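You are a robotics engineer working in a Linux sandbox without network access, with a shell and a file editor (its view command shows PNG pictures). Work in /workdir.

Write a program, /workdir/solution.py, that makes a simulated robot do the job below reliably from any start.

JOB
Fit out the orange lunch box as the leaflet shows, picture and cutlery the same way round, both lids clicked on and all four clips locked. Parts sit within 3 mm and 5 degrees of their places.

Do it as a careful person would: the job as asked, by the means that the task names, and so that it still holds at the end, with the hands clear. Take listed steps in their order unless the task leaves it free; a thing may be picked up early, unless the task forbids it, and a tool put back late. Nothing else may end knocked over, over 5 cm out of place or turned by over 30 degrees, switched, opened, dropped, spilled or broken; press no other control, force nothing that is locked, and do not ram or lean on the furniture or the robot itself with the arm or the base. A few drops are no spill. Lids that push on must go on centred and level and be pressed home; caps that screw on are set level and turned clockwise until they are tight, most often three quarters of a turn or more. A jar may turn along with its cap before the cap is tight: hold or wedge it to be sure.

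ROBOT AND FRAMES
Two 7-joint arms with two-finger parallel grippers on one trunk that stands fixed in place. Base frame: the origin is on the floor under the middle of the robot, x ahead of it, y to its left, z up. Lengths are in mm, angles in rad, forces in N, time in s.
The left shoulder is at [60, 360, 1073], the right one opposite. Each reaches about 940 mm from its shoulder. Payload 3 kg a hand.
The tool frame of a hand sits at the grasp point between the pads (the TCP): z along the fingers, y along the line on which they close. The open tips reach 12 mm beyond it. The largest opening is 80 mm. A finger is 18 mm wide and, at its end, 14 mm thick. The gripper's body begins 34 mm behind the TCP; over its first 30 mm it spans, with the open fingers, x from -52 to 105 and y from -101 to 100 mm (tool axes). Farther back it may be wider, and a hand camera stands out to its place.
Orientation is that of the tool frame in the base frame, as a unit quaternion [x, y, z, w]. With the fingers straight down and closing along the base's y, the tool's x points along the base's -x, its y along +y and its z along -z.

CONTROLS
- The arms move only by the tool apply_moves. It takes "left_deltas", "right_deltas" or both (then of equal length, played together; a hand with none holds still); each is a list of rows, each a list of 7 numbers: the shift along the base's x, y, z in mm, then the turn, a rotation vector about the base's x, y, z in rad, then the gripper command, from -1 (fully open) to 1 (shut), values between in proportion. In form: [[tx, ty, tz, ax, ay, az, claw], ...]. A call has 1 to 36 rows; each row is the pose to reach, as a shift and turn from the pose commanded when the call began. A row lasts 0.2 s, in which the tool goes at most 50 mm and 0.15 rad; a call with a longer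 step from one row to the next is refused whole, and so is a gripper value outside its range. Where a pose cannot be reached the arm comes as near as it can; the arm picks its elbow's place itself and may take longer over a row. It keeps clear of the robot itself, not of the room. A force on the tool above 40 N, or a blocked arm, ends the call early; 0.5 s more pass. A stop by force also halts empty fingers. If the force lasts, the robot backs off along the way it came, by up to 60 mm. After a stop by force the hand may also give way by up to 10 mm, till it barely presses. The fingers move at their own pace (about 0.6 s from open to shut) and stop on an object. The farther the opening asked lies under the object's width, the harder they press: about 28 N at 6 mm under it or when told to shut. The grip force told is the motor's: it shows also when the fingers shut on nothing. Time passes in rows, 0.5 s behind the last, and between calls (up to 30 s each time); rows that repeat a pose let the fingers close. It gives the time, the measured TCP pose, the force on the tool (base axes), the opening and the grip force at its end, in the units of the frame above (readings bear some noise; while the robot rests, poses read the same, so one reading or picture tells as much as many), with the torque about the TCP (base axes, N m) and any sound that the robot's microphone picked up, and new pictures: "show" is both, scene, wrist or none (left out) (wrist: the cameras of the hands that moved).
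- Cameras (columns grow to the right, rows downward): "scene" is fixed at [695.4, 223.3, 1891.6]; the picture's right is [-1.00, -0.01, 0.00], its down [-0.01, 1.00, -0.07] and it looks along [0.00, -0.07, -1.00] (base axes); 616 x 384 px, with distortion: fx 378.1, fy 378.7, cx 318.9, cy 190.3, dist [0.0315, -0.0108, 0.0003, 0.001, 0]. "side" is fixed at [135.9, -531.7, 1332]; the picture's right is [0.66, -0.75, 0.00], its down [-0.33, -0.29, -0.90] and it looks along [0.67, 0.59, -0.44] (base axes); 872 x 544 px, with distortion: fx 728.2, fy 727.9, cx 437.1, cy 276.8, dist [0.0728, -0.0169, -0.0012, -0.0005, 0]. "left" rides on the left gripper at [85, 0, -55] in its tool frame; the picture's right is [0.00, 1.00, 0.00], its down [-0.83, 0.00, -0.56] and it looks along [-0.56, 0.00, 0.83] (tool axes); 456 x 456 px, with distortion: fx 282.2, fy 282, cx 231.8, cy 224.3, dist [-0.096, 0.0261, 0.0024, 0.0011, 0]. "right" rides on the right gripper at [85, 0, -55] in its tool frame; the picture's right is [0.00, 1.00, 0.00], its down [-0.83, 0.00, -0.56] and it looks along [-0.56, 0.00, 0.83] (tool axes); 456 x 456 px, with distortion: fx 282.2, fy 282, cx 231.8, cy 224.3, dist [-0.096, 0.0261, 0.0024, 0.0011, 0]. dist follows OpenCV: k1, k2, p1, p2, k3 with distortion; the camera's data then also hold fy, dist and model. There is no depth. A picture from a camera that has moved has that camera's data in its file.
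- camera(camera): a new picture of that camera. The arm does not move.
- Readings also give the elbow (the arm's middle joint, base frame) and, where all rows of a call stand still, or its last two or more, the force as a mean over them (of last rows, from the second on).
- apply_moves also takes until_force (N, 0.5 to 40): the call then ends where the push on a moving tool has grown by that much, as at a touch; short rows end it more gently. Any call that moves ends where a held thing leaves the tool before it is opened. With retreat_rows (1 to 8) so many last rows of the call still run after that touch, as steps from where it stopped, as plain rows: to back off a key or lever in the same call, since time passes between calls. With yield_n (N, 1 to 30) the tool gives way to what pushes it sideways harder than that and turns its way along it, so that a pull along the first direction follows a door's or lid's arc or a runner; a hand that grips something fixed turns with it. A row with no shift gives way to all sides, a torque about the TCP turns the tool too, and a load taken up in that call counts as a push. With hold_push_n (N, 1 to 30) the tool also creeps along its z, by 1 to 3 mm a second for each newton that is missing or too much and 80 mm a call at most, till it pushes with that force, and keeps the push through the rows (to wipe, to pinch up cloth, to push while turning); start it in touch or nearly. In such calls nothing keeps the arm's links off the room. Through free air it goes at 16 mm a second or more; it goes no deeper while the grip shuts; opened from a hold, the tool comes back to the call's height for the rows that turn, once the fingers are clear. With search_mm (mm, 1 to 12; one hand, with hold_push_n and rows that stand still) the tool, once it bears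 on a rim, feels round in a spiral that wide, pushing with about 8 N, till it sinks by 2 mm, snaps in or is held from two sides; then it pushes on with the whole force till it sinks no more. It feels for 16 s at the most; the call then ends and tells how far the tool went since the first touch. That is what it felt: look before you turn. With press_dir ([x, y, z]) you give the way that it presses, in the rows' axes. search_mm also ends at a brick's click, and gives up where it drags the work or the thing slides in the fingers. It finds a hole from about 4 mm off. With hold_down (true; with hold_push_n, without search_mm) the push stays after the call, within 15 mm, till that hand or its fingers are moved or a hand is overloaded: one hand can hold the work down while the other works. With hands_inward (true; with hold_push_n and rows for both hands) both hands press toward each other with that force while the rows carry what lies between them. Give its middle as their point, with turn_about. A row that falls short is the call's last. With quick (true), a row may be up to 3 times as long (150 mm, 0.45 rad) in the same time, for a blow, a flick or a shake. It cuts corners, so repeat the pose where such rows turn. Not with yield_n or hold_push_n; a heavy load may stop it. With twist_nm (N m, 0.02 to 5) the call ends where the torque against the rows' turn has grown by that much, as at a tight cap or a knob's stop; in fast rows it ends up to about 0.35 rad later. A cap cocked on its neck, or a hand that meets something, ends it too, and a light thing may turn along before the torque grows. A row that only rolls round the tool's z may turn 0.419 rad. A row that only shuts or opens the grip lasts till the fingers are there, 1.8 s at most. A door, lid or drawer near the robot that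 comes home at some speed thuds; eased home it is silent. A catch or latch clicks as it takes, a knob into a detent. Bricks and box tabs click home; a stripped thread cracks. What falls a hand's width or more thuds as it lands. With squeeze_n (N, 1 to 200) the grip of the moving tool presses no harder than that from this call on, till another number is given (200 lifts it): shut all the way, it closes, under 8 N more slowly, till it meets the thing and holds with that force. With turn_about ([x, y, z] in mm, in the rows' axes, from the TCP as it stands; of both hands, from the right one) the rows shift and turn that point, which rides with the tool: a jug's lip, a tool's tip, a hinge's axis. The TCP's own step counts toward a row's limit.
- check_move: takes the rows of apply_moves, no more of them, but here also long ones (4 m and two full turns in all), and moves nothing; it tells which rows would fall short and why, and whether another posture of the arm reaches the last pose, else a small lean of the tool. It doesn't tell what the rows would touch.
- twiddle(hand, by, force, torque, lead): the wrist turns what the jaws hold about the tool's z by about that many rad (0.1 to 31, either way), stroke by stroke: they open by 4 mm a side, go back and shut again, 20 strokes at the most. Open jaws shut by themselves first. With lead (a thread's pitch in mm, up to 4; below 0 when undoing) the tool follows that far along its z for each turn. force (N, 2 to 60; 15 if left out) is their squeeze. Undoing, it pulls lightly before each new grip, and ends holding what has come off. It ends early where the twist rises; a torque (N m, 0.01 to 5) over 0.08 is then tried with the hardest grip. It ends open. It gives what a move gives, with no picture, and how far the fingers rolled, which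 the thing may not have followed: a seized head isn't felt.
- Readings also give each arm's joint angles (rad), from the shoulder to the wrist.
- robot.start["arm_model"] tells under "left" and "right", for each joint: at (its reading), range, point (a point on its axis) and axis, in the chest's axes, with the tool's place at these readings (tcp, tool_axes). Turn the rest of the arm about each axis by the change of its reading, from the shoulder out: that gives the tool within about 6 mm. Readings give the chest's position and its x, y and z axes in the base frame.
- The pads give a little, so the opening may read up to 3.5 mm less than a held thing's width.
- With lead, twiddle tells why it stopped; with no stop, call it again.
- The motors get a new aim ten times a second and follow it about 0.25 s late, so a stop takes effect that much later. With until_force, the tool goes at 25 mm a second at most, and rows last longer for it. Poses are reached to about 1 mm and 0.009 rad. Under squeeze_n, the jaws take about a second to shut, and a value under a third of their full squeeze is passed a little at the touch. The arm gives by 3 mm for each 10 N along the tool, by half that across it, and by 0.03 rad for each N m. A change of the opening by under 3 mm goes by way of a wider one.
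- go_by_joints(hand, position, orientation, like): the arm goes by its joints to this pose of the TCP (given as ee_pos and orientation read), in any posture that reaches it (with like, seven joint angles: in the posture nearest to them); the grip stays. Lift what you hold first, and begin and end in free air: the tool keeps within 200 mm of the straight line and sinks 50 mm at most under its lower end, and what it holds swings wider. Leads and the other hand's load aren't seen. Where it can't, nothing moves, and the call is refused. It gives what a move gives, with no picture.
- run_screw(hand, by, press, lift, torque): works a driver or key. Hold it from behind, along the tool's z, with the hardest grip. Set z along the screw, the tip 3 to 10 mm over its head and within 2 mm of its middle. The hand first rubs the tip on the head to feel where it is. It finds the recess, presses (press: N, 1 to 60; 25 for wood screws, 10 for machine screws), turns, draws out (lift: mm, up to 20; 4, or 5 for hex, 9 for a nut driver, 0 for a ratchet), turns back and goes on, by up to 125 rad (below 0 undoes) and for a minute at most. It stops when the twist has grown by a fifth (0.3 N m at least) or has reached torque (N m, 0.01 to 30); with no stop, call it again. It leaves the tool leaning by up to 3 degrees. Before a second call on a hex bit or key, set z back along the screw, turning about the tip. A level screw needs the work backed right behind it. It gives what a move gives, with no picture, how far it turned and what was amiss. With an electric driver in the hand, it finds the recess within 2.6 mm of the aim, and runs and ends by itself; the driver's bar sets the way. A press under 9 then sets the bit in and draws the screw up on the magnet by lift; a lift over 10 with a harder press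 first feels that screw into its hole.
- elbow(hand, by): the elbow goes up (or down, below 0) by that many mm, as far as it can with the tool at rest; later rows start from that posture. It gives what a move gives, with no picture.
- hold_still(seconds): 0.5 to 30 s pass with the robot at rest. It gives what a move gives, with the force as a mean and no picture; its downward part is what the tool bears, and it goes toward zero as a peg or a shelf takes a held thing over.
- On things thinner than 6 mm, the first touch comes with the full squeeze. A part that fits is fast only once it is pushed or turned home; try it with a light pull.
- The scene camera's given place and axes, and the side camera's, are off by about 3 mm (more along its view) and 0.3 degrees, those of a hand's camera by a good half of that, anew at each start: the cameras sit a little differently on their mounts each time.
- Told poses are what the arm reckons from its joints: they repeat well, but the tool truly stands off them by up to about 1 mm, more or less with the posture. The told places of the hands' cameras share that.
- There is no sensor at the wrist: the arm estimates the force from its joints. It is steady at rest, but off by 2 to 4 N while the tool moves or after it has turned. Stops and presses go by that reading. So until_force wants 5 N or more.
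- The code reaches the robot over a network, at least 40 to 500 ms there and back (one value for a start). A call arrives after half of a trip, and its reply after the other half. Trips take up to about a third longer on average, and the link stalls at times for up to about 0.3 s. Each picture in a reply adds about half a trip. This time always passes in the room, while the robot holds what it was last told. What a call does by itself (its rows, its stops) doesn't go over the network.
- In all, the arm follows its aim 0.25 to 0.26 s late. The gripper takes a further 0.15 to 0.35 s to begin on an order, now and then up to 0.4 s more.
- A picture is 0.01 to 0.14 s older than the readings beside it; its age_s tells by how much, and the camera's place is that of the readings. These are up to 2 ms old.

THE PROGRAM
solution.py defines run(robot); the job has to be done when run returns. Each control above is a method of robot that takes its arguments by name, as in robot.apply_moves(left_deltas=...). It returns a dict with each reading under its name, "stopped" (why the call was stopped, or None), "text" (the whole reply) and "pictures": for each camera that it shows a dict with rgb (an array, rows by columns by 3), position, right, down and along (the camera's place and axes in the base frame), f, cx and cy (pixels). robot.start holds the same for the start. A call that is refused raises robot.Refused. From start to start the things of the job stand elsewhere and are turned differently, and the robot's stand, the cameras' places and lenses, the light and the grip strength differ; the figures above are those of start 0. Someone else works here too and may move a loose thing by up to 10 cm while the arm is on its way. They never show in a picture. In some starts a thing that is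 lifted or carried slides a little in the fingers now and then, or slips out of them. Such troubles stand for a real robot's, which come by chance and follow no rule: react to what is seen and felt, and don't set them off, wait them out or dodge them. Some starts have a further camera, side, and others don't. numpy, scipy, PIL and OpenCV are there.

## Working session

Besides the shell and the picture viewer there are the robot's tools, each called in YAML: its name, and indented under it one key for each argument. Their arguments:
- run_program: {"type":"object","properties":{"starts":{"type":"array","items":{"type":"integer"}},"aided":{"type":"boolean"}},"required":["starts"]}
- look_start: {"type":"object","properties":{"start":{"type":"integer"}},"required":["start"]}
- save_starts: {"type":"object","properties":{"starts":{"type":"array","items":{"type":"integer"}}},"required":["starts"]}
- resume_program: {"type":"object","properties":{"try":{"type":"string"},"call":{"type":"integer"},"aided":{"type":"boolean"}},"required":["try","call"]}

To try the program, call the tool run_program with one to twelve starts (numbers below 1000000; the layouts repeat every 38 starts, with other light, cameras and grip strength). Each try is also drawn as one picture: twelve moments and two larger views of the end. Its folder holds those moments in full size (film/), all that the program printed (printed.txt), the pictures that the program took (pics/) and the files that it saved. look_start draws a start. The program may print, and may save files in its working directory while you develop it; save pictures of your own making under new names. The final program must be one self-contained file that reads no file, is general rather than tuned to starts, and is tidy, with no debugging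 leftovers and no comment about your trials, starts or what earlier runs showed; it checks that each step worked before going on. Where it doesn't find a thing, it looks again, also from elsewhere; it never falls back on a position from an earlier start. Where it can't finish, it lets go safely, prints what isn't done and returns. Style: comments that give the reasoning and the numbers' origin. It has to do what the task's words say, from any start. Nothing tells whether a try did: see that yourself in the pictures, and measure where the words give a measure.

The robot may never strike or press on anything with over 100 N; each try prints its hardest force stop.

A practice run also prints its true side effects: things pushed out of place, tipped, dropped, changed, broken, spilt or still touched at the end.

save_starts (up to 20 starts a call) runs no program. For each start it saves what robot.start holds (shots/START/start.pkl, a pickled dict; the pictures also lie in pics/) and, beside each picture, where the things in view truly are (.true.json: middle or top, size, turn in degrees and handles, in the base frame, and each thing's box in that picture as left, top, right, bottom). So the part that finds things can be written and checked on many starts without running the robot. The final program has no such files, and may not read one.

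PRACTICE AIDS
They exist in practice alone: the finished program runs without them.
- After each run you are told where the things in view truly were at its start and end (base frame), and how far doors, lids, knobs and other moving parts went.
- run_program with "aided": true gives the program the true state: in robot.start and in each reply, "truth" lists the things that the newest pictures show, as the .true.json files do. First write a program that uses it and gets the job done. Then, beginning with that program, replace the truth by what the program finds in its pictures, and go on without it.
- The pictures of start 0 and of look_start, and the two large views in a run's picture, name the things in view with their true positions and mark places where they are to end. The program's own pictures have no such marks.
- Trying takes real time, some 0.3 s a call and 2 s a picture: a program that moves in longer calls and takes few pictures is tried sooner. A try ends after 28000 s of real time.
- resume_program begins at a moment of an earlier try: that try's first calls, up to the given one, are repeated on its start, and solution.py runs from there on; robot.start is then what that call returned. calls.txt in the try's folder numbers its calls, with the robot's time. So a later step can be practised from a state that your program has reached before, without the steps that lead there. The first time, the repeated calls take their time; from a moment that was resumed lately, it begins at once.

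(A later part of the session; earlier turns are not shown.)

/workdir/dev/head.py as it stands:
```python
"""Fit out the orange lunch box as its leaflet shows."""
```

```bash
cd /workdir/dev && cat p5_job.py
```

```text
# ----------------------------------------------------------------------- job

HOVER = 80       # from here a part is in the middle of the hand camera's picture
CARRY = 70       # a carried part's underside over the board: 20 mm over the box's rim
TRIES = 6        # at each step

# Free places on the board, within both arms' reach, for handing a part over.
HAND_OVER = [(x, y) for x in (-75, -60, -88) for y in (-180, -165, -195, -150)]


@dataclass
class Held:
    part: Part
    grip: Grip
    pose: np.ndarray     # the part's pose in the tool frame
    source: np.ndarray   # where it was taken from


class Job:
    def __init__(self, robot):
        self.robot = robot
        self.heard = []
        self.arms = [Arm(robot, name, self.heard) for name in ("left", "right")]
        self.arm = self.arms[0]   # the one at work; the other rests
        self.bench = Bench(pose(700, 0, 770))   # until the box is seen: a bench in front of the robot
        self.held = None
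        self.placed = set()       # parts seen in their places
        self.clicked = set()      # lids and clips heard to take
        self.tries = Counter()    # by step
        self.misses = Counter()   # by arm and grip

    # ---- moving

    def room(self, without=None):
        """A function that tells how far a hand, with its load, keeps from everything else."""
        gap = self.bench.clearance(without)

        def at(arm, tool, opening):
            balls = arm.balls(tool, opening)
            if self.held:
                load = placed(tool @ self.held.pose, np.vstack([corners(b) for b in self.held.part.blocks]))
                balls = np.r_[balls, np.c_[load, np.zeros(len(load))]]
            return gap(balls)
        return at

    def routes(self, start, target):
        """Straight; else over the top; else with the hand turned in the open, in front of the box."""
        yield [target]
        for rise, drop in itertools.product((0, 50, 120), repeat=2):
            up, down = raised(start, rise), raised(target, drop)
            yield [up, down, target]
            for x, y in ((-60, -200), (-220, -300), (-220, -100)):
                gate = placed(self.bench.frame, (x, y, 0))[:2]
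                yield [up, *(pose(*gate - end[:2, 3]) @ end for end in (up, down)), down, target]

    def travel(self, target, opening=None):
        """Take the working hand to a pose by a way that keeps 8 mm clear, or as clear as its ends are."""
        arm, room = self.arm, self.room()
        width = arm.width if opening is None else max(arm.width, opening)
        need = min(9, room(arm, arm.aim, width), room(arm, target, width)) - 1
        for route in self.routes(arm.aim, target):
            if all(arm.reaches(row, slack=5) and room(arm, row, width) > need
                   for row in arm.path([arm.aim, *route], 12)):
                arm.opening = arm.opening if opening is None else opening
                return arm.cruise(route, step=30 if self.held else 45)
        raise Trouble(f"no free way for the {arm.name} arm")

    def free_arms(self):
        """The working arm, then the other unless a load ties the work to the first."""
        return [self.arm] + [arm for arm in self.arms if arm is not self.arm and not self.held]

    def use(self, arm):
        if arm is not self.arm:
            self.travel(self.arm.rest)
            self.arm = arm

    # ---- looking

    def look_at(self, point, height):
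        """A picture of a point, from about that far over it, by whichever hand gets there."""
        room = self.room()
        for back in (0, 40, 80, 120, 170):
            for arm in self.free_arms():
                way = (arm.shoulder - point) * [1, 1, 0]
                for yaw, aside in itertools.product((0, -30, 30), (0, 50, 100)):
                    tool = hand(*point + back * way / np.linalg.norm(way) + [0, aside, height + back / 2], yaw)
                    if arm.reaches(tool) and room(arm, tool, 80) > 10:
                        self.use(arm)
                        self.travel(tool, None if self.held else 80)
                        return self.without_load(arm.look())
        return None

    def without_load(self, view):
        if self.held:
            view.hidden |= view.cover(map(corners, self.held.part.blocks), self.arm.pose @ self.held.pose, 3)
        return view

    def first_views(self):
        """The pictures at the start; then new ones with the arms drawn back, and from along the bench."""
        pictures = self.robot.start["pictures"]
        yield from [arm.view(pictures[arm.name]) for arm in self.arms]
        yield View(pictures["scene"])
        for arm in self.arms:
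            arm.move(hand(arm.rest[0, 3], *arm.aim[1:3, 3]))
        yield View(self.robot.camera(camera="scene")["pictures"]["scene"])
        for y in (400, 200, 50):
            self.arm.move(hand(550, y, 1080))
            yield self.arm.look()

    def feel_board(self):
        """How much higher the board is than it looked. The shallow grips need
        that to half a millimetre, which only a touch gives."""
        tool = self.fingertips_to([self.bench.frame @ hand(-95, 0, TIPS)], 15)
        touched = self.arm.feel(tool, beyond=7)
        error = (self.arm.pose - tool)[2, 3]
        log('board', error)  #DBG
        self.arm.move(raised(tool, CARRY), step=25)
        return error if touched and abs(error) < 4 else 0.0

    def find_box(self):
        bench = self.bench
        if not any(bench.update(view, BOX) for view in self.first_views()):
            raise Trouble("the orange box is nowhere to be seen")
        for near in (False, True):
            box = bench.where[BOX]
            bench.frame = bench.where[BOX] = pose(*box[:3, 3], wrapped(yaw_of(box), 180))
            if not near:
                self.arm = self.arms[1]
                self.use(self.arms[0])
                view = self.look_at(box[:3, 3], 170)
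                bench.where[BOX], match, _ = view.fit(BOX, bench.frame, (10, 10, 10, 0.3, 0.3, 5))
                if match < MATCH:
                    raise Trouble("the orange box is not where it seemed to be")
        bench.frame = bench.where[BOX] = raised(bench.frame, self.feel_board())
        # Its outline is the same both ways round; the cradles tell the cutlery end.
        turned = bench.frame @ pose(yaw=180)
        log('roughness', view.roughness(CRADLES, turned), view.roughness(CRADLES, bench.frame), to_vector(bench.frame)); ORIGIN[:] = bench.frame[:3, 3]  #DBG
        if view.roughness(CRADLES, turned) > 1.5 * view.roughness(CRADLES, bench.frame):
            bench.where[BOX] = turned
        # The board's holders are the first places to look; no part is gripped unseen.
        bench.where.update({part: bench.frame @ pose(*part.holder) for part in PARTS if part.holder})

    def search(self, needed):
        """Look over the work area, spot by spot, until every part's place is known."""
        bench = self.bench
        spots = [(20, -330), (0, -160), (0, 0), (90, -330), (0, -450), (-70, -300), (0, 250), (110, -450), (0, 420)]
        for spot, height in [(spot, height) for height in (190, 110) for spot in spots]:
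            missing = [part for part in PARTS if part not in bench.where]
            if not missing or (height < 190 and needed not in missing):
                break
            view = self.look_at(placed(bench.frame, (*spot, 0)), height)
            for part in missing if view else ():
                bench.update(view, part)
        if needed not in bench.where:
            raise Trouble(f"the {needed.name} is nowhere to be seen")

    def goal(self, part):
        """Where a part belongs. The tub lid goes where the tub is, and then they go together."""
        if part is TUB_LID and TUB_LID not in self.clicked:
            return self.bench.where[TUB] @ relative(TUB.goal, TUB_LID.goal)
        return self.bench.where[BOX] @ part.goal

    def inspect(self, latest=None):
        """Look into the box and note which parts are in their places. The job allows 3 mm
        and 5 degrees; part of that is kept for the camera's error, and more for the latest part."""
        bench = self.bench
        view = self.look_at(bench.where[BOX][:3, 3], 160)
        if view is None or not (bench.holds(LID) or bench.update(view, BOX)):
            raise Trouble("the box is out of sight")
        for part in [LID] if bench.holds(LID) else reversed(CONTENTS):
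            if not bench.holds(part) or (part is TUB and bench.holds(TUB_LID)):
                continue
            self.placed.discard(part)
            if not bench.update(view, part):
                continue
            if part in self.clicked:   # a lid hides what it is on, but shows where that is
                base, seen = BOX if part is LID else TUB, bench.where[part]
                bench.shift(base, seen @ relative(part.goal, base.goal))
                bench.shift(part, seen)
            off, turned = min((apart(goal, bench.where[part]) for goal in part.turns(self.goal(part))),
                              key=lambda errors: errors[1])
            log('INSPECT', part.name, '%.1f mm %.1f deg' % (off, turned), to_vector(relative(self.goal(part), bench.where[part])))  #DBG
            if off < min(3, (1.7 if part is latest else 2.3) + 0.3 * self.tries[part]) and turned < 3.5:
                self.placed.add(part)
        for clip, hinge in CLIPS.items() if LID in self.placed else ():
            red = sample(view.score("red"), view.project(placed(bench.where[LID] @ hinge, OPEN_CLIP))).mean()
            self.placed.discard(clip)
            if red < 0.7 and (clip in self.clicked or self.tries[clip] > 2):
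                self.placed.add(clip)

    # ---- taking and putting

    def effort(self, arm, grip, tool, opening, room):
        """How awkward it is to take or leave a part with the tool there; infinite where it can't be done."""
        poses = tool, tool @ pose(z=-HOVER), raised(tool, 20)
        if not all(map(arm.reaches, poses)):
            return np.inf
        gap = min(room(arm, at, opening) for at in poses)
        if gap < -1.2:   # about what the places are known to
            return np.inf
        return (grip.cost + max(0, arm.stretch(tool) - 660) / 15 + max(0, 1 - gap)
                + abs(arm.twist(tool)[1]) / 100 + 3 * self.misses[arm, grip])

    def ways_in(self, part, room):
        """The arms and grips that can put a part in its place, each with the effort."""
        for arm, grip in itertools.product(self.arms, part.grips):
            effort = min(self.effort(arm, grip, goal @ np.linalg.inv(grip.hang), grip.leave, room)
                         for goal in part.turns(self.bench.where[BOX] @ part.goal))
            if effort < np.inf:
                yield effort + (arm is not self.arm) / 2, arm, grip

    def ranked(self, frame, ways, room):
        """Those of these ways that can take a part at this pose, the easiest first."""
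        ways = [(more + self.effort(arm, grip, frame @ grip.tool, grip.enter, room), arm, grip)
                for more, arm, grip in ways]
        return sorted((way for way in ways if way[0] < np.inf), key=lambda way: way[0])

    def free_spots(self, part, room):
        """Poses on the board from which a part can be put in, each with the effort."""
        gap, ways = self.bench.clearance(part), list(self.ways_in(part, room))
        body = np.vstack([corners(cuboid) for cuboid in part.blocks]) + [0, 0, 6]
        for (x, y), yaw in itertools.product(HAND_OVER, range(0, 360, 30)):
            spot = self.bench.frame @ pose(x, y, yaw=yaw)
            if gap(np.c_[placed(spot, body), np.full(len(body), 4)]) > 0:
                yield from [(effort, spot) for effort, _, _ in self.ranked(spot, ways, room)[:1]]

    def best_spot(self, arm, grip, spots, room):
        """The easiest of these spots to set a part down on, or None."""
        efforts = [more + self.effort(arm, grip, spot @ np.linalg.inv(grip.hang), grip.leave, room)
                   for more, spot in spots]
        return spots[np.argmin(efforts)][1] if min(efforts, default=np.inf) < np.inf else None

    def plan(self, part):
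        """The arm and grip to take a part with, and where to set it down if they can't put it in."""
        at, room = self.bench.where[part], self.room(part)
        for _, arm, grip in self.ranked(at, self.ways_in(part, room), room):
            if part is not TUB_LID or lean(at) < 3 or self.bench.holds(part):   # its grip is too shallow for a tilt
                return arm, grip, None
        spots = list(self.free_spots(part, room))
        for _, arm, grip in self.ranked(at, itertools.product([0], self.arms, part.spare_grips + part.grips), room):
            if (spot := self.best_spot(arm, grip, spots, room)) is not None:
                return arm, grip, spot
        return None

    def approach(self, part):
        """Bring a hand over a part and see that it is still there, for it may
        have been moved while the arm was on its way. Gives the plan."""
        bench = self.bench
        for _ in range(5):
            self.search(part)
            expected, plan = bench.where[part], self.plan(part)
            if plan is None:   # perhaps it was seen poorly
                if view := self.look_at(expected[:3, 3], 110):
                    bench.update(view, part)
                continue
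            arm, grip, spot = plan
            log('PLAN', part.name, arm.name, to_vector(grip.tool @ DOWN), grip.width, None if spot is None else to_vector(relative(bench.frame, spot)))  #DBG
            self.use(arm)
            self.travel(expected @ grip.tool @ pose(z=-HOVER), grip.enter)
            if (bench.update(arm.look(), part) and max(apart(expected, bench.where[part])) < 6
                    and self.ranked(bench.where[part], [(0, arm, grip)], self.room(part))):
                return plan
        raise Trouble(f"neither hand can take the {part.name} as it lies")

    def take(self, part):
        """Pick a part up; gives the spot to hand it over at, or None if it can go straight in."""
        bench = self.bench
        arm, grip, spot = self.approach(part)
        tool = bench.where[part] @ grip.tool
        beside = tool @ pose(x=grip.butt)
        arm.move(beside @ pose(z=-24))
        if arm.feel(beside):
            if relative(beside, arm.pose)[2, 3] < -2:
                self.misses[arm, grip] += 1
                raise Trouble(f"the fingers met something over the {part.name}")
            tool = tool @ pose(z=relative(tool, arm.pose)[2, 3] - 0.7)   # off the surface it lies on
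            arm.move(tool)
        if grip.butt:
            arm.move(tool @ pose(x=-1.5), step=2)
        arm.fingers(grip.hold)
        if abs(arm.width - grip.width) > 2:
            self.misses[arm, grip] += 1
            width = arm.width
            arm.fingers(grip.enter)
            raise Trouble(f"the grip on the {part.name} reads {width} mm instead of {grip.width}")
        source = bench.where.pop(part)
        x, _, z = relative(arm.pose, source @ grip.tool)[:3, 3]
        self.held = Held(part, grip, pose(0 if grip.butt else x, 0, z) @ grip.hang, source)
        self.placed.discard(part)
        arm.move(raised(arm.aim, 20), step=7)
        arm.move(arm.aim @ pose(z=(CARRY - 15) / arm.aim[2, 2]), step=25)   # back the way the hand came
        return spot

    def check_load(self, view):
        """Measure how the part sits in the hand; tells whether that worked. It is taken
        to sit nearly as it was gripped, unless a slide between the pads fits clearly better."""
        held, tool = self.held, self.arm.pose
        if abs(self.arm.width - held.grip.width) > 2:
            raise Trouble(f"the {held.part.name} has slipped")
        if held.part is DIVIDER:   # it is seen edge-on, and its slot seats it however it hangs
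            return True
        model = SEEN_IN_HAND.get(held.part, held.part)

        def fit(guess, doubt):
            return view.align(model.colour, lambda at: view.outline(model, at @ held.pose), guess, doubt, view.hidden)

        firm = fit(tool, (0.3, 1, 1, 1, 0.4, 1))
        slid = max((fit(tool @ pose(pitch=pitch), (2, 1, 4, 3, 4, 2)) for pitch in (0, 4, -4, 9, -9, 18, -18)),
                   key=lambda result: round(result[1], 2))
        frame, match, _ = slid if slid[1] > firm[1] + 0.08 or held.part is LID else firm
        log('  in hand', held.part.name, '%.2f slid %.2f' % (firm[1], slid[1]), to_vector(relative(tool, firm[0])), to_vector(relative(tool, slid[0])))  #DBG
        if match > MATCH:
            held.pose = relative(tool, frame) @ held.pose
        return match > MATCH

    def holding_at(self, frames):
        """The easiest tool pose that holds the load at one of these poses."""
        tools = [frame @ np.linalg.inv(self.held.pose) for frame in frames]
        return min(tools, key=lambda tool: (not self.arm.reaches(tool), abs(self.arm.twist(tool)[1])))

    def let_go(self):
        arm, held = self.arm, self.held
        self.bench.where[held.part] = arm.pose @ held.pose
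        self.held = None
        if held.part is TUB_LID and self.bench.holds(TUB_LID):
            # The fingers have room to open only 5 mm higher. There they meet the box's
            # rim, and must come off it again or they would lift the box.
            arm.move(raised(arm.aim, self.bench.frame[2, 3] + 58 - arm.aim[2, 3]), step=3)
            arm.fingers(held.grip.leave)
            arm.fingers(held.grip.leave - 3.2)
        else:
            arm.fingers(held.grip.leave)
        arm.move(arm.aim @ pose(x=held.grip.butt, z=-5), arm.aim @ pose(x=held.grip.butt, z=-45), step=15)

    def set_down(self, spot):
        """Set the load down on the board, where the other hand, or a better grip, can take it."""
        arm = self.arm
        self.travel(raised(self.holding_at([spot]), CARRY))
        if self.check_load(arm.look()):   # otherwise it feels for the board from up here
            arm.move(raised(self.holding_at([spot]), 12), step=25)
        arm.feel(self.holding_at([spot]), beyond=5)
        self.let_go()

    def put_aside(self):
        held, self.held = self.held, None
        room = self.room()
        spot = self.best_spot(self.arm, held.grip, list(self.free_spots(held.part, room)), room)
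        self.held = held
        self.set_down(held.source if spot is None else spot)

    def put_in(self):
        """Lower the load into its place, aiming by one picture that shows both."""
        arm, bench, part = self.arm, self.bench, self.held.part
        for _ in range(4):
            expected = self.holding_at(part.turns(self.goal(part)))
            self.travel(raised(expected, CARRY))
            view = arm.look()
            if not self.check_load(view):
                raise Trouble(f"the {part.name} doesn't sit in the hand as it should")
            bases = (BOX, TUB) if part is TUB_LID else (BOX,)
            if not all(bench.confirm(self.without_load(view), base) for base in bases):
                self.inspect()
                if self.to_do()[0] is not part:
                    raise Trouble("the box's contents have shifted")
                continue
            target = self.holding_at(part.turns(self.goal(part)))
            arm.move(raised(target, part.entry), step=20)
            self.heard.clear()
            arm.feel(target, beyond=4)
            short = arm.pose[2, 3] - target[2, 3]
            log('PUT', part.name, 'short %.1f' % short, (arm.pose - target)[:2, 3], self.heard)  #DBG
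            self.note_snap(part)
            if short < part.guided or part in self.clicked:
                if part not in LIDS:
                    arm.settle(raised(target, short + 0.8))
                return self.let_go()
            arm.move(raised(arm.aim, CARRY - short), step=15)
        raise Trouble(f"the {part.name} does not go in")

    # ---- lids and clips

    def note_snap(self, lid):
        """A lid snaps as it takes and pops as it comes off again."""
        for sound in self.heard:
            if sound == "snap":
                self.clicked.add(lid)
            elif sound == "pop":
                self.clicked.discard(lid)

    def fingertips_to(self, tools, height, opening=0):
        """Bring the fingertips to stand that far short of the first pose that an arm reaches, and give it."""
        for tool, arm in itertools.product(tools, self.free_arms()):
            if arm.reaches(tool) and arm.reaches(tool @ pose(z=-height)):
                self.use(arm)
                self.travel(tool @ pose(z=-height), opening)
                if abs(arm.width - opening) > 2:
                    arm.fingers(opening)
                self.heard.clear()
                return tool
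        raise Trouble("it is out of reach")

    def fingertips_on(self, lid, frame, opening=0):
        """The same for the middle of a lid's top, with the least turn of the hand."""
        top = corners(lid.blocks[0])[:, 2].max()
        tools = [frame @ hand(z=top + TIPS, yaw=yaw) for yaw in range(0, 360, 90)]
        return self.fingertips_to(sorted(tools, key=lambda tool: apart(tool, self.arm.aim)[1]), 20, opening)

    def press_home(self, lid):
        tool = self.fingertips_on(lid, self.goal(lid))
        for force in (TOUCH, 12, 20):
            self.arm.feel(raised(tool, 2), beyond=5 + force / 2, force=force)
            log('PRESS', lid.name, 'short %.1f' % (self.arm.pose - tool)[2, 3], self.heard)  #DBG
            self.arm.move(raised(tool, 12), step=6)
            self.note_snap(lid)
            if lid in self.clicked:
                return

    def slide_tub_lid(self):
        """No finger fits beside the tub's lid, but two fingertips on top take it along,
        and the tub too once it has clicked. The arm's give turns 1 mm into 3 N."""
        arm, lid = self.arm, self.bench.where[TUB_LID]
        goal = min(TUB_LID.turns(self.goal(TUB_LID)), key=lambda frame: apart(frame, lid)[1])
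        lid = pose(*lid[:3, 3], yaw_of(lid))
        arm.feel(self.fingertips_on(TUB_LID, lid, opening=20), beyond=6)
        start = raised(arm.aim, -1)
        end = goal @ relative(lid, start)
        arm.move(start, raised(end, (start - end)[2, 3]), step=1)
        arm.move(raised(arm.aim, 20), step=5)
        self.note_snap(TUB_LID)

    def lock(self, clip):
        """Wipe a clip down with shut fingers, 0.7 mm clear of where it ends, and push it home unless
        its catch has taken it. Where the arm is too short, the hand slants as little as it can."""
        yaw = wrapped(yaw_of(self.bench.where[LID]), 180)
        hinge = self.bench.where[LID] @ CLIPS[clip]
        outward = hinge[:3, 0]
        bulk = np.abs(outward @ pose(yaw=yaw)[:3, :2]) @ (9, 14.5)   # the shut fingers' half sizes
        tool = self.fingertips_to(
            [hand(*placed(hinge, (CLIP_LIP + 0.7 + bulk, aside, -16.5)), yaw, pitch) @ pose(z=-TIPS)
             for pitch in range(0, 21, 2) for aside in (0, 15, -15)], 37)
        self.arm.feel(tool, force=15)
        if "click" not in self.heard:
            self.arm.feel(pose(*-4 * outward) @ self.arm.aim, force=15)
        away = pose(*4 * outward) @ self.arm.aim   # so as not to brush it open again
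        self.arm.move(away, away @ pose(z=-42), step=12)
        log('CLIP', clip, self.heard)  #DBG
        self.note_snap(LID)
        if "click" in self.heard:
            self.clicked.add(clip)

    # ---- the whole job

    def to_do(self):
        """What is not done yet, in the leaflet's order."""
        steps = [part for part in PARTS
                 if part not in self.placed or (part in LIDS and part not in self.clicked)]
        return steps + [clip for clip in CLIPS if clip not in self.placed]

    def fetch(self, part):
        for _ in range(3):
            spot = self.take(part)
            if spot is None:
                return self.put_in()
            self.set_down(spot)
        raise Trouble(f"no grip on the {part.name} fits into the box")

    def do(self, step):
        at = self.bench.where.get(step)
        if step in CLIPS:
            self.lock(step)
        elif step is TUB_LID and at is not None and apart(at, self.goal(step))[0] < 20 and lean(at) < 12:
            self.slide_tub_lid()
        elif step not in self.placed | self.clicked:
            self.fetch(step)
        if step in LIDS and step not in self.clicked:
            self.press_home(step)
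        self.inspect(latest=step)

    def recover(self):
        """After trouble: put down what is held and get the hand into the open."""
        arm = self.arm
        if self.held and abs(arm.width - self.held.grip.width) > 2:
            self.held = None
        if self.held:
            self.put_aside()
        arm.move(raised(arm.aim, max(5, self.bench.frame[2, 3] + 110 - arm.aim[2, 3])), step=15)

    def run(self):
        self.find_box()
        while self.to_do() and self.tries[step := self.to_do()[0]] < TRIES:
            self.tries[step] += 1
            log('STEP', getattr(step, 'name', step))  #DBG
            try:
                self.do(step)
            except (Trouble, self.robot.Refused) as trouble:
                print(f"{getattr(step, 'name', step)}: {trouble}")
                log('TROUBLE', trouble)  #DBG
                self.recover()


def run(robot):
    job = Job(robot)
    for stage in (job.run, job.recover, lambda: job.travel(job.arm.rest)):
        try:
            stage()
        except (Trouble, robot.Refused) as trouble:
            print(trouble)
    left = [getattr(step, "name", step) for step in job.to_do()]
    print("Not done: " + ", ".join(left) if left else "The lunch box is fitted out and locked.")
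```

```bash
cd /workdir/dev && cat lg ev build.py ed.py; ls ../runs | tail -15; ./ev 037_start67 | head -60
```

```text
#!/bin/bash
# lg RUN : the log, shortened
cat /workdir/runs/$1*/log.txt | sed 's/stopped in row \([0-9]*\).*changed by.*/TOUCH\1/; s/  */ /g; s/\[ /[/g; s/ \]/]/g; s/-0\. /0 /g; s/0\. /0 /g; s/lunch //' 
#!/bin/bash
# ev RUN : events on one line each step
./lg $1 | grep -E "^(STEP|INSPECT|PUT|PRESS|CLIP|TROUBLE)" | sed 's/^INSPECT \(.*\) \([0-9.]*\) mm \([0-9.]*\) deg.*/I:\1 \2\/\3/; s/^PUT .* short \([-0-9.]*\) \[.*\] /put \1 /; s/^PRESS .* short/press/; s/^CLIP [a-z]* clip//; s/ \[\]//' | tr '\n' ';' | sed "s/;STEP/\nSTEP/g; s/;I:box lid 0.0\/0.0//g" | sed -z "s/\nSTEP \([a-z]*\) clip;/ \1/g"; echo
import sys
d='/workdir/dev/'; final='final' in sys.argv
s=open(d+'head.py').read()+open(d+'p0_geo.py').read()+('' if final else open(d+'dbg.py').read())+''.join(open(d+f+'.py').read() for f in('p1_parts','p2_vis','p3_arm','p4_bench','p5_job'))
if final: s=''.join(l for l in s.splitlines(True) if '#DBG' not in l)
open('/workdir/solution.py','w').write(s); print(len(s.splitlines()),'lines')
def ed(f,*pairs):
    f='/workdir/dev/'+f; s=open(f).read()
    for a,b in zip(pairs[::2],pairs[1::2]):
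        assert s.count(a)==1,(f,s.count(a),a)
        s=s.replace(a,b)
    open(f,'w').write(s)
def between(f,a,b,new):
    f='/workdir/dev/'+f; s=open(f).read(); i=s.index(a); j=s.index(b,i+1) if b else len(s)
    open(f,'w').write(s[:i]+new+s[j:])
035_start54
035_start55
035_start56
035_start57
036_start52
037_start58
037_start59
037_start60
037_start61
037_start62
037_start63
037_start64
037_start65
037_start66
037_start67
STEP divider;put -0.0;I:divider 1.0/0.0
STEP tub;put -0.5;I:tub 0.6/0.4;I:divider 0.9/0.2
STEP tub lid;TROUBLE the right arm did not get there: stopped in row 4 (right hand): the held thing left the tool; the commanded pose is now the measured one;
```

```bash
cd /workdir/dev && ./lg 037_start67 | tail -40 | cut -c1-260; cat ../runs/037_start67/printed.txt
```

```text
 86.7 r [-0.3 -53.1 103.9] e-19 yaw -0.2 [-0.1 0.2] err [-0.5 0.8 -0.4] F -1.9 1.5 -0.7 w 18.2 0.0
 LOOK 6 | div 636 117 794 y0 t0 | tub 636 83 858 y0 t0 | spoon 597 -150 784 y0 t0 | fork 555 -150 783 y0 t0 | tlid 768 -236 766 y255 t0 | lid 625 385 799 y0 t0 | box 635 135 794 y0 t0
 in hand tub 0.93 slid 0.96 [-0.6 -0.2 0.4 -0.6 0.2 0.1] [-1.2 -0.2 0.4 -0.6 0.5 0.2]
 confirm orange box 0.97 seen 0.76 [-0.9 -1.2 -0.1 0 0 0.2]
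 88.5 r [-0.6 -54.5 86.7] e-18 yaw 0.2 [-0.6 -0.5] err [0.5 0.5 0.] F -0.6 0.2 1.1 w 18.2 0.1
 94.4 r [-1. -54.2 34.2] e-19 yaw 0.2 [-0.3 -0.3] err [0.1 0.8 3.5] F -0.9 1.0 3.1 w 18.2 0.0
PUT tub short -0.5 [0.1 0.8] []
 95.7 r [-1.5 -54.9 35.3] e-18 yaw 0.2 [-0.5 -0.3] err [-0.4 0.1 0.3] F -0.3 1.0 -3.1 w 18.2 0.1
 97.2 r [-1.5 -54.8 35.3] e-19 yaw 0.2 [-0.6 -0.3] err [-0.3 0.2 0.2] F -0.5 0.8 -2.8 w 8.3 0.0
 98.9 r [-1.6 -55.3 79.8] e-19 yaw 0.2 [-0.5 -0.3] err [-0.3 -0.8 -0.2] F -0.9 0.1 -1.3 w 8.3 0.1
 100.9 r [-0.9 -1.6 160.1] e-15 yaw -0.2 [-0.2 -0.1] err [-0.1 -0.5 0.1] F -1.2 0.0 -0.4 w 80.0 0.1
 LOOK 7 | div 636 117 794 y0 t0 | tub 634 81 788 y0 t0 | spoon 597 -150 784 y0 t0 | fork 555 -150 783 y0 t0 | tlid 768 -236 766 y255 t0 | lid 625 385 799 y0 t0 | box 635 135 794 y0 t0
 measure orange box free 0.89 flat 0.96 seen 1.00 [-1.1 -1. 0 0 0 0.2] free-flat [-2.2 0 -1.6 0 2.6 0.]
 measure tub free 1.00 flat 1.00 seen 1.00 [-1.5 -55. 3. 0 0 0.6] free-flat [-0.5 0.2 0.9 -0.1 0.2 -0.2]
INSPECT tub 0.6 mm 0.4 deg [-0.6 0.1 0 0 0 0.4]
 measure divider free 0.97 flat 0.96 seen 0.98 [-0.2 -19.4 3. 0 0 0.3] free-flat [-3.2 0.5 5.4 -0.1 -4.6 0.4]
INSPECT divider 0.9 mm 0.2 deg [0.8 -0.4 0 0 0 0.2]
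STEP tub lid
PLAN tub lid right [0 0 20.5 0 0 -90.] 75 None
 103.8 r [88.3 -247.9 114.8] e-8 yaw -10.0 [0.2 -0.1] err [0 0.1 0.5] F -1.2 1.7 0.2 w 80.0 0.0
 105.3 r [132.8 -370.5 91.8] e-3 yaw -14.7 [-0.1 0.1] err [-0.1 1. 0.3] F -1.2 1.0 0.5 w 80.0 0.0
 LOOK 8 | div 636 117 794 y0 t0 | tub 634 81 788 y0 t0 | spoon 597 -150 784 y0 t0 | fork 555 -150 783 y0 t0 | tlid 768 -236 766 y255 t0 | lid 625 385 799 y0 t0
 measure tub lid free 1.00 flat 1.00 seen 1.00 [132.8 -370.8 -9. 0 0 75.1] free-flat [0 0.1 0.6 0 0 -0.]
 107.5 r [131.4 -371.5 35.] e-2 yaw -15.2 [-0.3 0.] err [-0.2 -0.3 -0.5] F -1.0 0.6 -0.1 w 80.0 0.0
 110.6 r [131.6 -370.9 11.5] e-2 yaw -15.2 [-0.3 0.] err [0 0.3 0.] F 1.2 0.2 -0.7 w 80.0 0.1
 112.6 r [131.6 -370.9 11.5] e-2 yaw -15.2 [-0.3 0.] err [0 0.3 0.] F 0.9 0.2 -0.7 w 74.9 28.0
 114.1 r [131.3 -371. 31.1] e-2 yaw -15.2 [-0.3 0.] err [-0.3 0.2 -0.4] F -0.1 0.1 -0.7 w 74.9 27.9
 115.6 r [131.2 -371.1 86.1] e-2 yaw -15.2 [-0.3 0.] err [-0.3 0 -0.3] F 0.5 0.3 -1.4 w 74.9 28.0
 117.7 r [81.8 -253.1 100.7] e-22 yaw 24.1 [-0.1 -0.] err [0.3 -0.5 0.6] F -1.0 1.3 -2.6 w 74.9 27.7
 119.9 r [31. -133.8 114.] e-42 yaw 63.8 [-0.2 0.] err [-0.6 0.2 0.1] F 0.3 0.2 -3.2 w 74.9 28.0
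 121.4 r [31.2 -133.8 114.1] e-8 yaw 64.3 [-0.2 0.] err [-0.3 0.2 0.2] F 0.0 0.7 -3.1 w 74.9 27.9
 123.6 r [-1. -55.2 122.9] e-21 yaw 90.5 [-0.3 -0.] err [0.7 -0.2 -0.2] F 0.8 0.1 -2.9 w 25.3 0.1 stopped in row 4 (right hand): the held thing left the tool; the commanded pose is now the measured one
TROUBLE the right arm did not get there: stopped in row 4 (right hand): the held thing left the tool; the commanded pose is now the measured one
 124.7 r [-1.3 -55.1 123.7] e-21 yaw 90.5 [-0.2 0.1] err [-0.3 0.1 -4.2] F 0.9 -0.5 -3.3 w 0.0 21.9 stopped in row 1 (right hand): the held thing left the tool; the commanded pose is now the measured one
 125.8 r [-1.3 -55.6 128.6] e-21 yaw 90.5 [-0.2 0.1] err [0 -0.5 -0.1] F 1.0 -0.5 -3.7 w 0.0 21.9
 127.9 r [-110.5 -281.7 173.4] e-1 yaw 51.5 [-0.1 -0.] err [-0.5 0.9 -0.4] F -0.4 0.2 -2.3 w 0.0 21.5
 130.0 r [-218.3 -509.4 219.] e-20 yaw 13.1 [0.1 0.2] err [0.3 0.2 -0.] F -0.3 1.1 -1.0 w 0.0 22.3
 131.3 r [-254.3 -585.4 234.] e-39 yaw 0.1 [0.2 -0.1] err [0.6 -0.1 -0.1] F 0.3 1.0 -1.1 w 0.0 21.9
 132.5 r [-254.6 -585.4 234.1] e-38 yaw 0.3 [0.1 0.] err [0.1 -0.1 0.] F 0.2 0.6 -0.8 w 0.0 22.3
 133.6 r [-254.6 -585.4 234.1] e-38 yaw 0.3 [0.1 0.] err [0.1 -0.1 0.] F 0.3 0.4 -0.9 w 0.0 22.3
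tub lid: the right arm did not get there: stopped in row 4 (right hand): the held thing left the tool; the commanded pose is now the measured one
the right arm did not get there: stopped in row 1 (right hand): the held thing left the tool; the commanded pose is now the measured one
Not done: tub lid, fork, spoon, box lid, near clip, far clip, right clip, left clip
```

```bash
cd /workdir/runs && ls 037_start67 037_start67/film | head -40; tail -12 037_start67/calls.txt | cut -c1-250; cd ../dev; for n in 58 59 60 61 62 63 64 65 66; do echo "== $n"; ./ev 037_start$n | cut -c1-330; done
```

```text
037_start67:
calls.txt
film
film.png
log.txt
pics
printed.txt
shots.pkl
solution.py

037_start67/film:
00_0s.png
01_12s.png
02_25s.png
03_38s.png
04_48s.png
05_59s.png
06_67s.png
07_80s.png
08_94s.png
09_108s.png
10_121s.png
11_134s.png
64 115.6 s apply_moves
65 117.7 s apply_moves
66 119.9 s apply_moves
67 121.4 s elbow
68 123.6 s apply_moves
69 124.7 s apply_moves
70 125.8 s apply_moves
71 127.9 s apply_moves
72 130.0 s apply_moves
73 131.3 s apply_moves
74 132.5 s elbow
75 133.6 s elbow
== 58
STEP divider;put 0.1;I:divider 0.3/0.0
STEP tub;put -0.2;I:tub 1.0/0.1;I:divider 0.4/0.1
STEP tub lid;put -0.8;press 0.0 ['snap'];I:tub lid 1.3/0.3;I:divider 0.5/0.1
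STEP fork;put -1.0;I:fork 1.3/0.1;I:tub lid 1.1/0.3;I:divider 0.8/0.0
STEP spoon;put -0.2;I:spoon 1.1/0.2;I:fork 1.1/0.1;I:tub lid 1.2/0.1;I:divider 0.6/0.0
STEP box lid;put -1.1;press 0.6 ['snap'] near ['pop', 'click', 'snap'] far ['click'] right ['click'] left ['click'];
== 59
STEP divider;put -0.1;I:divider 0.6/0.0
STEP tub;put -0.5;I:tub 0.4/0.4;I:divider 0.4/0.0
STEP tub lid;put -0.8;press 0.1;I:tub lid 0.9/2.2;I:divider 0.4/0.0
STEP fork;put -0.7;I:fork 0.6/0.2;I:tub lid 1.6/1.9;I:divider 1.2/0.0
STEP spoon;put 0.1;I:spoon 0.4/0.0;I:fork 0.4/0.3;I:tub lid 1.5/1.9;I:divider 1.0/0.0
STEP box lid;put -1.3;press 0.6 ['snap'] near ['click'] far ['click'] right ['click'] left ['click'];
== 60
STEP divider;put 0.3;I:divider 0.5/0.1
STEP tub;put -0.7;I:tub 0.5/0.7;I:divider 0.7/0.0
STEP tub lid;put -0.8;press -0.1;press -0.2;press -0.1 ['snap'];I:tub lid 2.0/2.7;I:divider 1.7/0.4
STEP tub lid;I:tub lid 0.5/0.3;I:divider 1.4/0.4
STEP fork;put -1.0;I:fork 0.9/0.1;I:tub lid 0.4/0.1;I:divider 1.6/0.3
STEP spoon;put -0.3;I:spoon 0.8/0.3;I:fork 1.0/0.1;I:tub lid 0.7/0.1;I:divider 1.8/0.3
STEP box lid;put -0.5;press 0.6 ['snap'] near ['pop', 'click', 'snap'] far ['click'] right ['click'] left ['click'];
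== 61
STEP divider;put 0.2;I:divider 0.5/0.0
STEP tub;put -0.5;I:tub 0.8/0.2;I:divider 0.2/0.0
STEP tub lid;put -0.1;press 0.2 ['snap'];I:tub lid 1.0/1.5;I:divider 0.4/0.1
STEP fork;put -0.7;I:fork 0.8/0.7;I:tub lid 1.0/1.3;I:divider 0.3/0.0
STEP spoon;put -0.0;I:spoon 0.5/0.1;I:fork 0.8/0.7;I:tub lid 1.2/1.2;I:divider 0.5/0.0
STEP box lid;put 0.4;press 0.9 ['snap'] near ['click'] far ['click'] right ['click'] left ['click'];
== 62
STEP divider;TROUBLE the left arm did not get there: stopped in row 3 (left hand): the held thing left the tool; the commanded pose is now the measured one
STEP divider;put 21.8;put 29.2;put 28.8;put 15.5;TROUBLE the divider does not go in
STEP divider;put -0.1;I:divider 0.5/0.1
STEP tub;put -0.3;I:tub 0.7/0.2;I:divider 0.5/0.1
STEP tub lid;put -0.2;press 0.4 ['snap'];I:tub lid 1.2/0.7;I:divider 0.8/0.1
STEP fork;put -0.3;I:fork 0.7/0.6;I:tub lid 0.9/0.6;I:divider 1.0/0.1
STEP spoon;put 0.3;I:spoon 0.4/0.1;I:fork 0.6/0.7;I:tub lid 6.1/3.7;I:divider 0.4/0.1
STEP tub lid;I:spoon 0.3/0.4;I:fork 0.7/0.7;I:tub lid 2.0/1.0;I:divider 1.1/0.1
STEP box lid;put -1.5;press 0.7 ['snap'] near ['pop', 'click', 'snap'] far ['click'] right ['click'] left ['click'];
== 63
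STEP divider;put 0.1;I:divider 0.4/0.0
STEP tub;put -1.0;I:tub 0.5/0.4;I:divider 0.4/0.1
STEP tub lid;put -1.4;press -0.5;I:tub lid 0.4/0.6;I:divider 0.4/0.1
STEP fork;put -0.7;I:fork 0.9/0.3;I:tub lid 0.2/0.7;I:divider 0.4/0.1
STEP spoon;put -0.4;I:spoon 0.6/0.2;I:fork 0.9/0.3;I:tub lid 0.6/0.7;I:divider 0.5/0.0
STEP box lid;TROUBLE the box lid doesn't sit in the hand as it should
STEP box lid;TROUBLE the box lid doesn't sit in the hand as it should
STEP box lid;put -1.3;press 0.8 ['snap'] near ['click'] far ['click'] right ['click'] left ['click'];
== 64
STEP divider;put 0.0;I:divider 0.9/0.1
STEP tub;put -0.3;I:tub 0.3/0.5;I:divider 0.9/0.0
STEP tub lid;put -0.7;press 0.2 ['snap'];I:tub lid 0.4/0.5;I:divider 1.0/0.0
STEP fork;put -0.7;I:fork 0.8/0.3;I:tub lid 0.4/0.6;I:divider 0.8/0.1
STEP spoon;put -0.6;I:spoon 0.6/0.7;I:fork 0.8/0.3;I:tub lid 0.5/0.5;I:divider 1.0/0.0
STEP box lid;put 0.7;press 0.9 ['snap'] near ['click'] far ['click'] right ['click'] left ['click'];
== 65
STEP divider;put -0.1;I:divider 0.5/0.0
STEP tub;put -0.4;I:tub 0.6/0.6;I:divider 0.7/0.0
STEP tub lid;put -0.6;press 0.1 ['snap'];I:tub lid 0.4/1.2;I:divider 0.3/0.0
STEP fork;put -0.7;I:fork 0.6/0.1;I:tub lid 0.4/1.1;I:divider 0.6/0.0
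STEP spoon;put 0.0;I:spoon 0.1/0.5;I:fork 0.6/0.2;I:tub lid 0.3/1.1;I:divider 0.7/0.0
STEP box lid;put 0.8;press 0.6 ['snap'] near ['click'] far ['click'] right ['click'] left ['click'];
== 66
STEP divider;put 0.3;I:divider 0.7/0.1
STEP tub;TROUBLE the grip on the tub reads 26.6 mm instead of 18.2
STEP tub;put -0.4;I:tub 0.6/0.8;I:divider 0.7/0.1
STEP tub lid;put -0.5;press 0.2 ['snap'];I:tub lid 0.6/1.3;I:divider 0.4/0.1
STEP fork;put -0.2;I:fork 0.4/0.4;I:tub lid 0.4/1.3;I:divider 0.8/0.2
STEP spoon;put 0.3;I:spoon 0.7/0.3;I:fork 0.4/0.6;I:tub lid 0.4/1.5;I:divider 1.0/0.2
STEP box lid;put -0.6;press 0.5 near ['pop', 'click', 'snap'] far ['click'] right ['click'] left ['click'];
```

```bash
cd /workdir/dev && ./lg 037_start62 | awk '/^STEP divider/{n++} n>=1' | head -95 | cut -c1-200 | sed 's/| spoon.*| box/| box/'
```

```text
STEP divider
 21.6 l [-17.2 -219.2 153.6] e33 yaw -0.0 [0.1 -0.] err [0.9 1. -0.1] F 1.2 -0.4 -0.7 w 80.0 0.1
 22.4 l [-17.2 -219.3 153.8] e33 yaw 0.0 [0 -0.] err [0.4 0.4 0.2] F 0.9 0.3 0.5 w 80.0 0.0
 23.3 l [-17.2 -219.3 153.8] e33 yaw 0.0 [0 -0.] err [0.4 0.4 0.2] F 0.4 0.7 0.8 w 80.0 0.0
 25.4 l [20.3 -330.7 190.] e20 yaw 0.0 [0 -0.] err [-0.1 -0.7 0.] F 0.5 -0.5 -0.7 w 80.0 0.0
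 LOOK 1 | div 630 25 791 y0 t0 | tub 671 -50 785 y0 t0 | box 635 185 794 y0 t0
 measure tub free 0.95 flat 0.96 seen 1.00 [35.4 -235.6 0 0 0 -0.] free-flat [-0.3 -0.2 0.9 0.1 0.3 0.2]
 measure tub free 0.95 flat 0.96 seen 1.00 [35.4 -235.6 0 0 0 180.] free-flat [0.3 0.2 0.9 -0.1 -0.3 0.2]
 measure tub free 0.95 flat 0.96 seen 1.00 [35.4 -235.6 0 0 0 -0.] free-flat [-0.3 -0.2 0.9 0.1 0.3 0.2]
 measure tub free 0.95 flat 0.96 seen 1.00 [35.4 -235.6 0 0 0 180.] free-flat [0.2 0.2 0.9 -0.1 -0.3 0.2]
 measure tub free 0.95 flat 0.96 seen 1.00 [35.4 -235.6 0 0 0 -0.] free-flat [-0.3 -0.2 0.9 0.1 0.3 0.2]
 measure tub lid free 0.99 flat 0.99 seen 1.00 [-48.1 -424.2 -9. 0 0 -0.8] free-flat [0 -0.2 -0.4 -1.1 0 0.]
 measure tub lid free 0.99 flat 0.99 seen 1.00 [-48.1 -424.2 -9. 0 0 179.2] free-flat [0 0.2 -0.4 1. 0 0.]
 measure tub lid free 0.99 flat 0.99 seen 1.00 [-48.1 -424.2 -9. 0 0 -0.8] free-flat [0 -0.2 -0.4 -1.1 0 0.]
 measure tub lid free 0.99 flat 0.99 seen 1.00 [-48.1 -424.2 -9. 0 0 179.2] free-flat [0 0.2 -0.4 1. 0 0.]
 measure tub lid free 0.99 flat 0.99 seen 1.00 [-48.1 -424.2 -9. 0 0 -0.8] free-flat [0 -0.2 -0.4 -1.1 0 0.]
PLAN divider left [0 0 39. 0 0 0.] 2.2 None
 27.7 l [-5.6 -160.1 119.2] e31 yaw 0.3 [-0.3 0.1] err [-0.8 0 0.2] F 0.2 0.3 0.2 w 19.8 0.1
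 28.6 l [-5.4 -159.8 119.1] e32 yaw 0.3 [-0.2 0.2] err [-0.2 0.3 0.] F -0.9 0.4 0.3 w 19.8 0.0
 29.4 l [-5.4 -159.8 119.1] e32 yaw 0.3 [-0.2 0.2] err [-0.2 0.3 0.] F -1.7 0.5 -0.5 w 19.8 0.1
 LOOK 2 | div 630 25 791 y0 t0 | tub 671 -50 785 y0 t0 | box 635 185 794 y0 t0
 measure divider free 0.99 flat 0.98 seen 1.00 [-5.1 -159.8 0 0 0 0.] free-flat [-2.7 0 4.4 0 6.1 0.1]
 30.6 l [-4.4 -160 63.9] e38 yaw 0.3 [-0.2 0.2] err [0.5 -0.1 0.9] F -0.2 -1.9 -0.6 w 19.8 0.0
 33.3 l [-5. -159.8 37.9] e38 yaw -0.1 [0.2 -0.1] err [-0.1 0.1 -1.1] F 1.7 1.1 2.7 w 19.8 0.1
 34.3 l [-5.1 -159.7 38.2] e38 yaw -0.1 [0.2 -0.1] err [-0.2 0.2 -0.8] F -0.8 -0.2 1.4 w 2.3 24.7
 35.5 l [-5.3 -159.7 57.9] e38 yaw -0.1 [0.2 -0.1] err [-0.4 0.2 -1.1] F -1.8 2.2 -0.8 w 0.0 19.5
 36.6 l [-5.7 -160 85.7] e36 yaw -0.1 [0.2 -0.2] err [-0.5 -0.1 -27.7] F -0.1 0.9 2.1 w 0.0 19.7 stopped in row 3 (left hand): the held thing left the tool; the commanded pose is now the measured one
TROUBLE the left arm did not get there: stopped in row 3 (left hand): the held thing left the tool; the commanded pose is now the measured one
 37.6 l [-5.7 -159.4 108.7] e34 yaw -0.1 [0.2 -0.1] err [0 0.6 -1.3] F -0.4 -0.5 -0.3 w 0.0 19.7
STEP divider
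 39.9 l [20.8 -328.8 190.4] e20 yaw 0.0 [0 -0.2] err [0.4 1.2 0.4] F 0.3 0.7 1.2 w 80.0 0.0
 LOOK 3 | div 631 25 791 y0 t0 | tub 671 -50 785 y0 t0 | box 635 185 794 y0 t0
 41.6 l [0.7 -158.9 189.6] e27 yaw 0.0 [-0.1 -0.1] err [0.5 1.1 -0.4] F -0.9 1.6 2.1 w 80.0 0.1
 LOOK 4 | div 631 25 791 y0 t0 | tub 671 -50 785 y0 t0 | box 635 185 794 y0 t0
 measure divider free 0.00 flat 0.00 seen 0.00 [-55.3 2.4 3. 0 0 89.9] free-flat [0 0 -43.7 0 0 -0.]
 measure divider free 0.93 flat 0.80 seen 1.00 [13. -159.9 0 0 0 0.] free-flat [0 -0.1 -24.8 0 -3.6 -0.]
 measure divider free 0.93 flat 0.79 seen 1.00 [13.9 -159.9 0 0 0 0.] free-flat [0 0 -25.7 0 -3.9 0.]
 46.8 l [13. -160.8 85.8] e32 yaw 0.0 [0 -0.1] err [-0.1 -0.8 0.6] F -1.7 2.5 -1.1 w 80.0 0.0
 47.6 l [13. -160.8 85.7] e32 yaw 0.0 [0 -0.1] err [-0.1 -0.6 0.3] F -0.9 2.3 -1.0 w 80.0 0.1
 48.5 l [13. -160.8 85.8] e32 yaw 0.0 [0 -0.1] err [-0.1 -0.6 0.4] F -0.9 2.4 -0.7 w 80.0 0.1
 LOOK 5 | div 631 25 791 y0 t0 | tub 671 -50 785 y0 t0 | box 635 185 794 y0 t0
 measure divider free 0.77 flat 0.79 seen 1.00 [12.4 -160.1 0 0 0 -0.] free-flat [0 0 2.3 0 6.2 0.1]
PLAN divider left [0 0 39. 0 0 0.] 2.2 None
 50.1 l [12.8 -161. 119.2] e30 yaw 0.0 [0 -0.] err [0.2 -0.8 0.2] F -0.8 0.7 0.4 w 20.0 0.1
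 50.9 l [12.8 -161. 119.1] e30 yaw 0.0 [0 -0.] err [0 0 -0.1] F -0.2 1.0 1.1 w 20.0 0.1
 51.8 l [12.8 -161. 119.1] e30 yaw 0.0 [0 -0.] err [0 0 -0.1] F 0.2 1.2 1.5 w 20.0 0.1
 LOOK 6 | div 631 25 791 y0 t0 | tub 671 -50 785 y0 t0 | box 635 185 794 y0 t0
 measure divider free 0.74 flat 0.81 seen 1.00 [12.6 -160.2 0 0 0 0.] free-flat [0 -0.1 7. 0 7.1 0.1]
 52.9 l [12.6 -161.1 63.3] e36 yaw 0.0 [0 -0.] err [-0.2 -0.9 0.3] F -0.3 -0.1 0.7 w 20.0 0.1
 55.7 l [12.8 -160 39.] e36 yaw 0.0 [0 -0.] err [0 0.2 0.] F -0.6 0.5 3.2 w 20.0 0.1
 56.9 l [12.8 -160 39.1] e36 yaw 0.0 [0 -0.] err [0 0.2 0.1] F -0.6 0.4 3.0 w 2.3 24.9
 58.2 l [12.8 -159.7 59.] e36 yaw 0.0 [0 -0.] err [0 0.5 0.] F -1.8 2.5 -1.4 w 2.3 24.5
 59.4 l [13. -159.4 113.3] e33 yaw 0.0 [0 -0.] err [0.2 0.6 -0.7] F 0.3 2.3 1.1 w 2.3 24.9
 61.7 l [-0.3 -18.1 111.4] e25 yaw 0.3 [0.2 0.2] err [-0.3 -0.1 -0.7] F -2.1 0.9 0.0 w 2.3 25.3
 LOOK 7 | div 617 167 864 y0 t0 | tub 671 -50 785 y0 t0 | box 635 185 794 y0 t0
 confirm orange box 0.99 seen 0.95 [0.4 0.1 -0.6 0 0 0.]
 62.8 l [1.4 -18.6 84.4] e27 yaw 0.3 [0 0.2] err [1. -0.6 2.3] F 0.5 0.5 7.6 w 2.5 24.5
 65.1 l [0.8 -18.4 63.9] e28 yaw 0.3 [-0.1 -0.] err [0.4 -0.4 25.8] F 1.5 0.4 1.1 w 2.5 24.8 TOUCH9
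PUT divider short 21.8 [0.4 -0.4] []
 67.3 l [0.5 -18.4 112.6] e25 yaw 0.3 [0 -0.1] err [-0.3 0 0.5] F 0.5 1.1 -2.9 w 2.5 25.2
 68.0 l [0.9 -17.4 111.3] e25 yaw -0.1 [-0.1 -0.1] err [0.5 0.6 -0.8] F 0.4 1.2 -0.2 w 2.5 24.8
 LOOK 8 | div 614 168 871 y0 t20 | tub 671 -50 785 y0 t0 | box 635 185 794 y0 t0
 confirm orange box 0.99 seen 0.95 [0.1 -0.1 -0.6 0 0 -0.1]
 69.2 l [-0.1 -17.6 81.9] e27 yaw -0.1 [0 -0.] err [-0.6 0.5 -0.2] F -1.0 1.1 -2.8 w 2.5 25.3
 70.9 l [0 -18.2 71.3] e27 yaw -0.1 [0 0.1] err [-0.5 -0.1 33.2] F -1.2 1.6 2.1 w 2.5 25.0 TOUCH6
PUT divider short 29.2 [-0.5 -0.1] []
 72.0 l [0.5 -18. 111.9] e25 yaw -0.1 [0 0.1] err [0.5 0.2 -0.2] F -0.8 -0.4 0.4 w 2.5 25.0
 72.8 l [0.5 -18. 111.7] e25 yaw -0.1 [0 0.1] err [0 0.1 -0.4] F -1.6 0.2 0.4 w 2.5 24.9
 LOOK 9 | div 614 167 871 y0 t21 | tub 671 -50 785 y0 t0 | box 635 185 794 y0 t0
 confirm orange box 0.99 seen 0.95 [0.3 -0.1 -0.4 0 0 0.]
 73.9 l [0.4 -17.9 82.8] e26 yaw 0.3 [0 -0.] err [-0.4 0.3 0.7] F -2.1 -0.8 1.7 w 2.5 25.3
 75.8 l [0.2 -18.1 70.9] e27 yaw 0.5 [0 0.1] err [-0.6 0.1 32.8] F 1.4 1.0 0.7 w 2.5 24.7 TOUCH6
PUT divider short 28.8 [-0.6 0.1] []
 76.9 l [0.4 -17.5 111.7] e25 yaw 0.5 [0 0.1] err [0.2 0.6 -0.4] F 2.4 0.9 -0.7 w 2.5 25.3
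 77.7 l [1.2 -18.4 112.7] e25 yaw -0.1 [0 0.1] err [0.4 -0.2 0.6] F 2.5 -0.4 -0.8 w 2.5 25.4
 LOOK 10 | div 614 167 872 y0 t21 | tub 671 -50 785 y0 t0 | box 635 185 794 y0 t0
 confirm orange box 0.99 seen 0.95 [-0.2 -0.1 -0.3 0 0 0.]
 78.8 l [0.1 -19.5 82.7] e26 yaw -0.1 [0 -0.] err [-0.5 -1.2 0.6] F 2.1 -0.6 1.0 w 2.5 25.3
 81.8 l [1.4 -18.6 57.6] e27 yaw -0.1 [0.1 -0.] err [0.8 -0.3 19.5] F 1.0 2.3 -1.0 w 2.5 24.8 TOUCH12
PUT divider short 15.5 [0.8 -0.3] []
 83.2 l [0.7 -18.6 112.2] e24 yaw -0.1 [0.1 -0.] err [-0.7 0 0.1] F 1.8 0.8 -2.3 w 2.5 25.2
TROUBLE the divider does not go in
 87.8 l [-40.2 -93.2 110.2] e41 yaw -41.3 [0 -0.] err [-0.1 0 -0.6] F 1.1 2.6 -0.5 w 2.5 25.0
 88.7 l [-40.1 -93.1 110.3] e41 yaw -41.2 [-0.1 0.] err [0.1 0.1 -0.2] F 2.1 0.6 0.1 w 2.5 24.8
 89.7 l [-40.1 -93.1 110.3] e41 yaw -41.2 [-0.1 0.] err [0.1 0.1 -0.2] F 2.2 0.2 0.0 w 2.5 25.0
 91.4 l [-81.1 -167.3 108.9] e62 yaw -82.6 [-0.1 0.1] err [-0.1 0.4 -0.4] F 4.6 0.9 -0.2 w 2.5 24.7
 92.5 l [-81.6 -168.1 108.8] e38 yaw -83.1 [-0.1 0.1] err [-0.5 -0.8 -0.1] F 2.6 -0.6 0.5 w 2.5 25.9
 93.4 l [-81.4 -168. 108.8] e38 yaw -83.1 [-0.1 0.1] err [-0.3 -0.7 -0.1] F 2.9 -1.1 0.7 w 2.5 25.1
 94.3 l [-88.2 -180.8 109.5] e42 yaw -90.2 [-0.2 0.1] err [-0.4 -0.7 0.4] F 4.1 -1.5 1.1 w 2.5 25.1
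 95.2 l [-88.2 -180.5 109.4] e42 yaw -90.2 [-0.2 0.2] err [0 0.3 -0.1] F 2.4 -1.9 1.4 w 2.5 25.5
 96.0 l [-88.2 -180.5 109.4] e42 yaw -90.2 [-0.2 0.2] err [0 0.3 -0.1] F 2.2 -2.1 1.3 w 2.5 25.0
 LOOK 11 | div 546 26 873 y270 t31 | tub 671 -50 785 y0 t0 | box 634 185 794 y0 t0
 97.3 l [-87.6 -179.6 50.3] e46 yaw -90.1 [0.3 -0.] err [0.2 0.5 -0.8] F 3.5 -2.1 1.7 w 2.5 25.5
 98.6 l [-87.5 -179.8 46.9] e47 yaw -90.1 [0.3 -0.] err [0.4 0.6 12.8] F -2.1 2.9 -0.3 w 2.5 25.2 TOUCH4
 99.8 l [-87.5 -179.6 47.] e47 yaw -90.1 [-0.4 -0.1] err [0 0.2 0.1] F -0.6 1.7 -2.4 w 13.6 0.1
```

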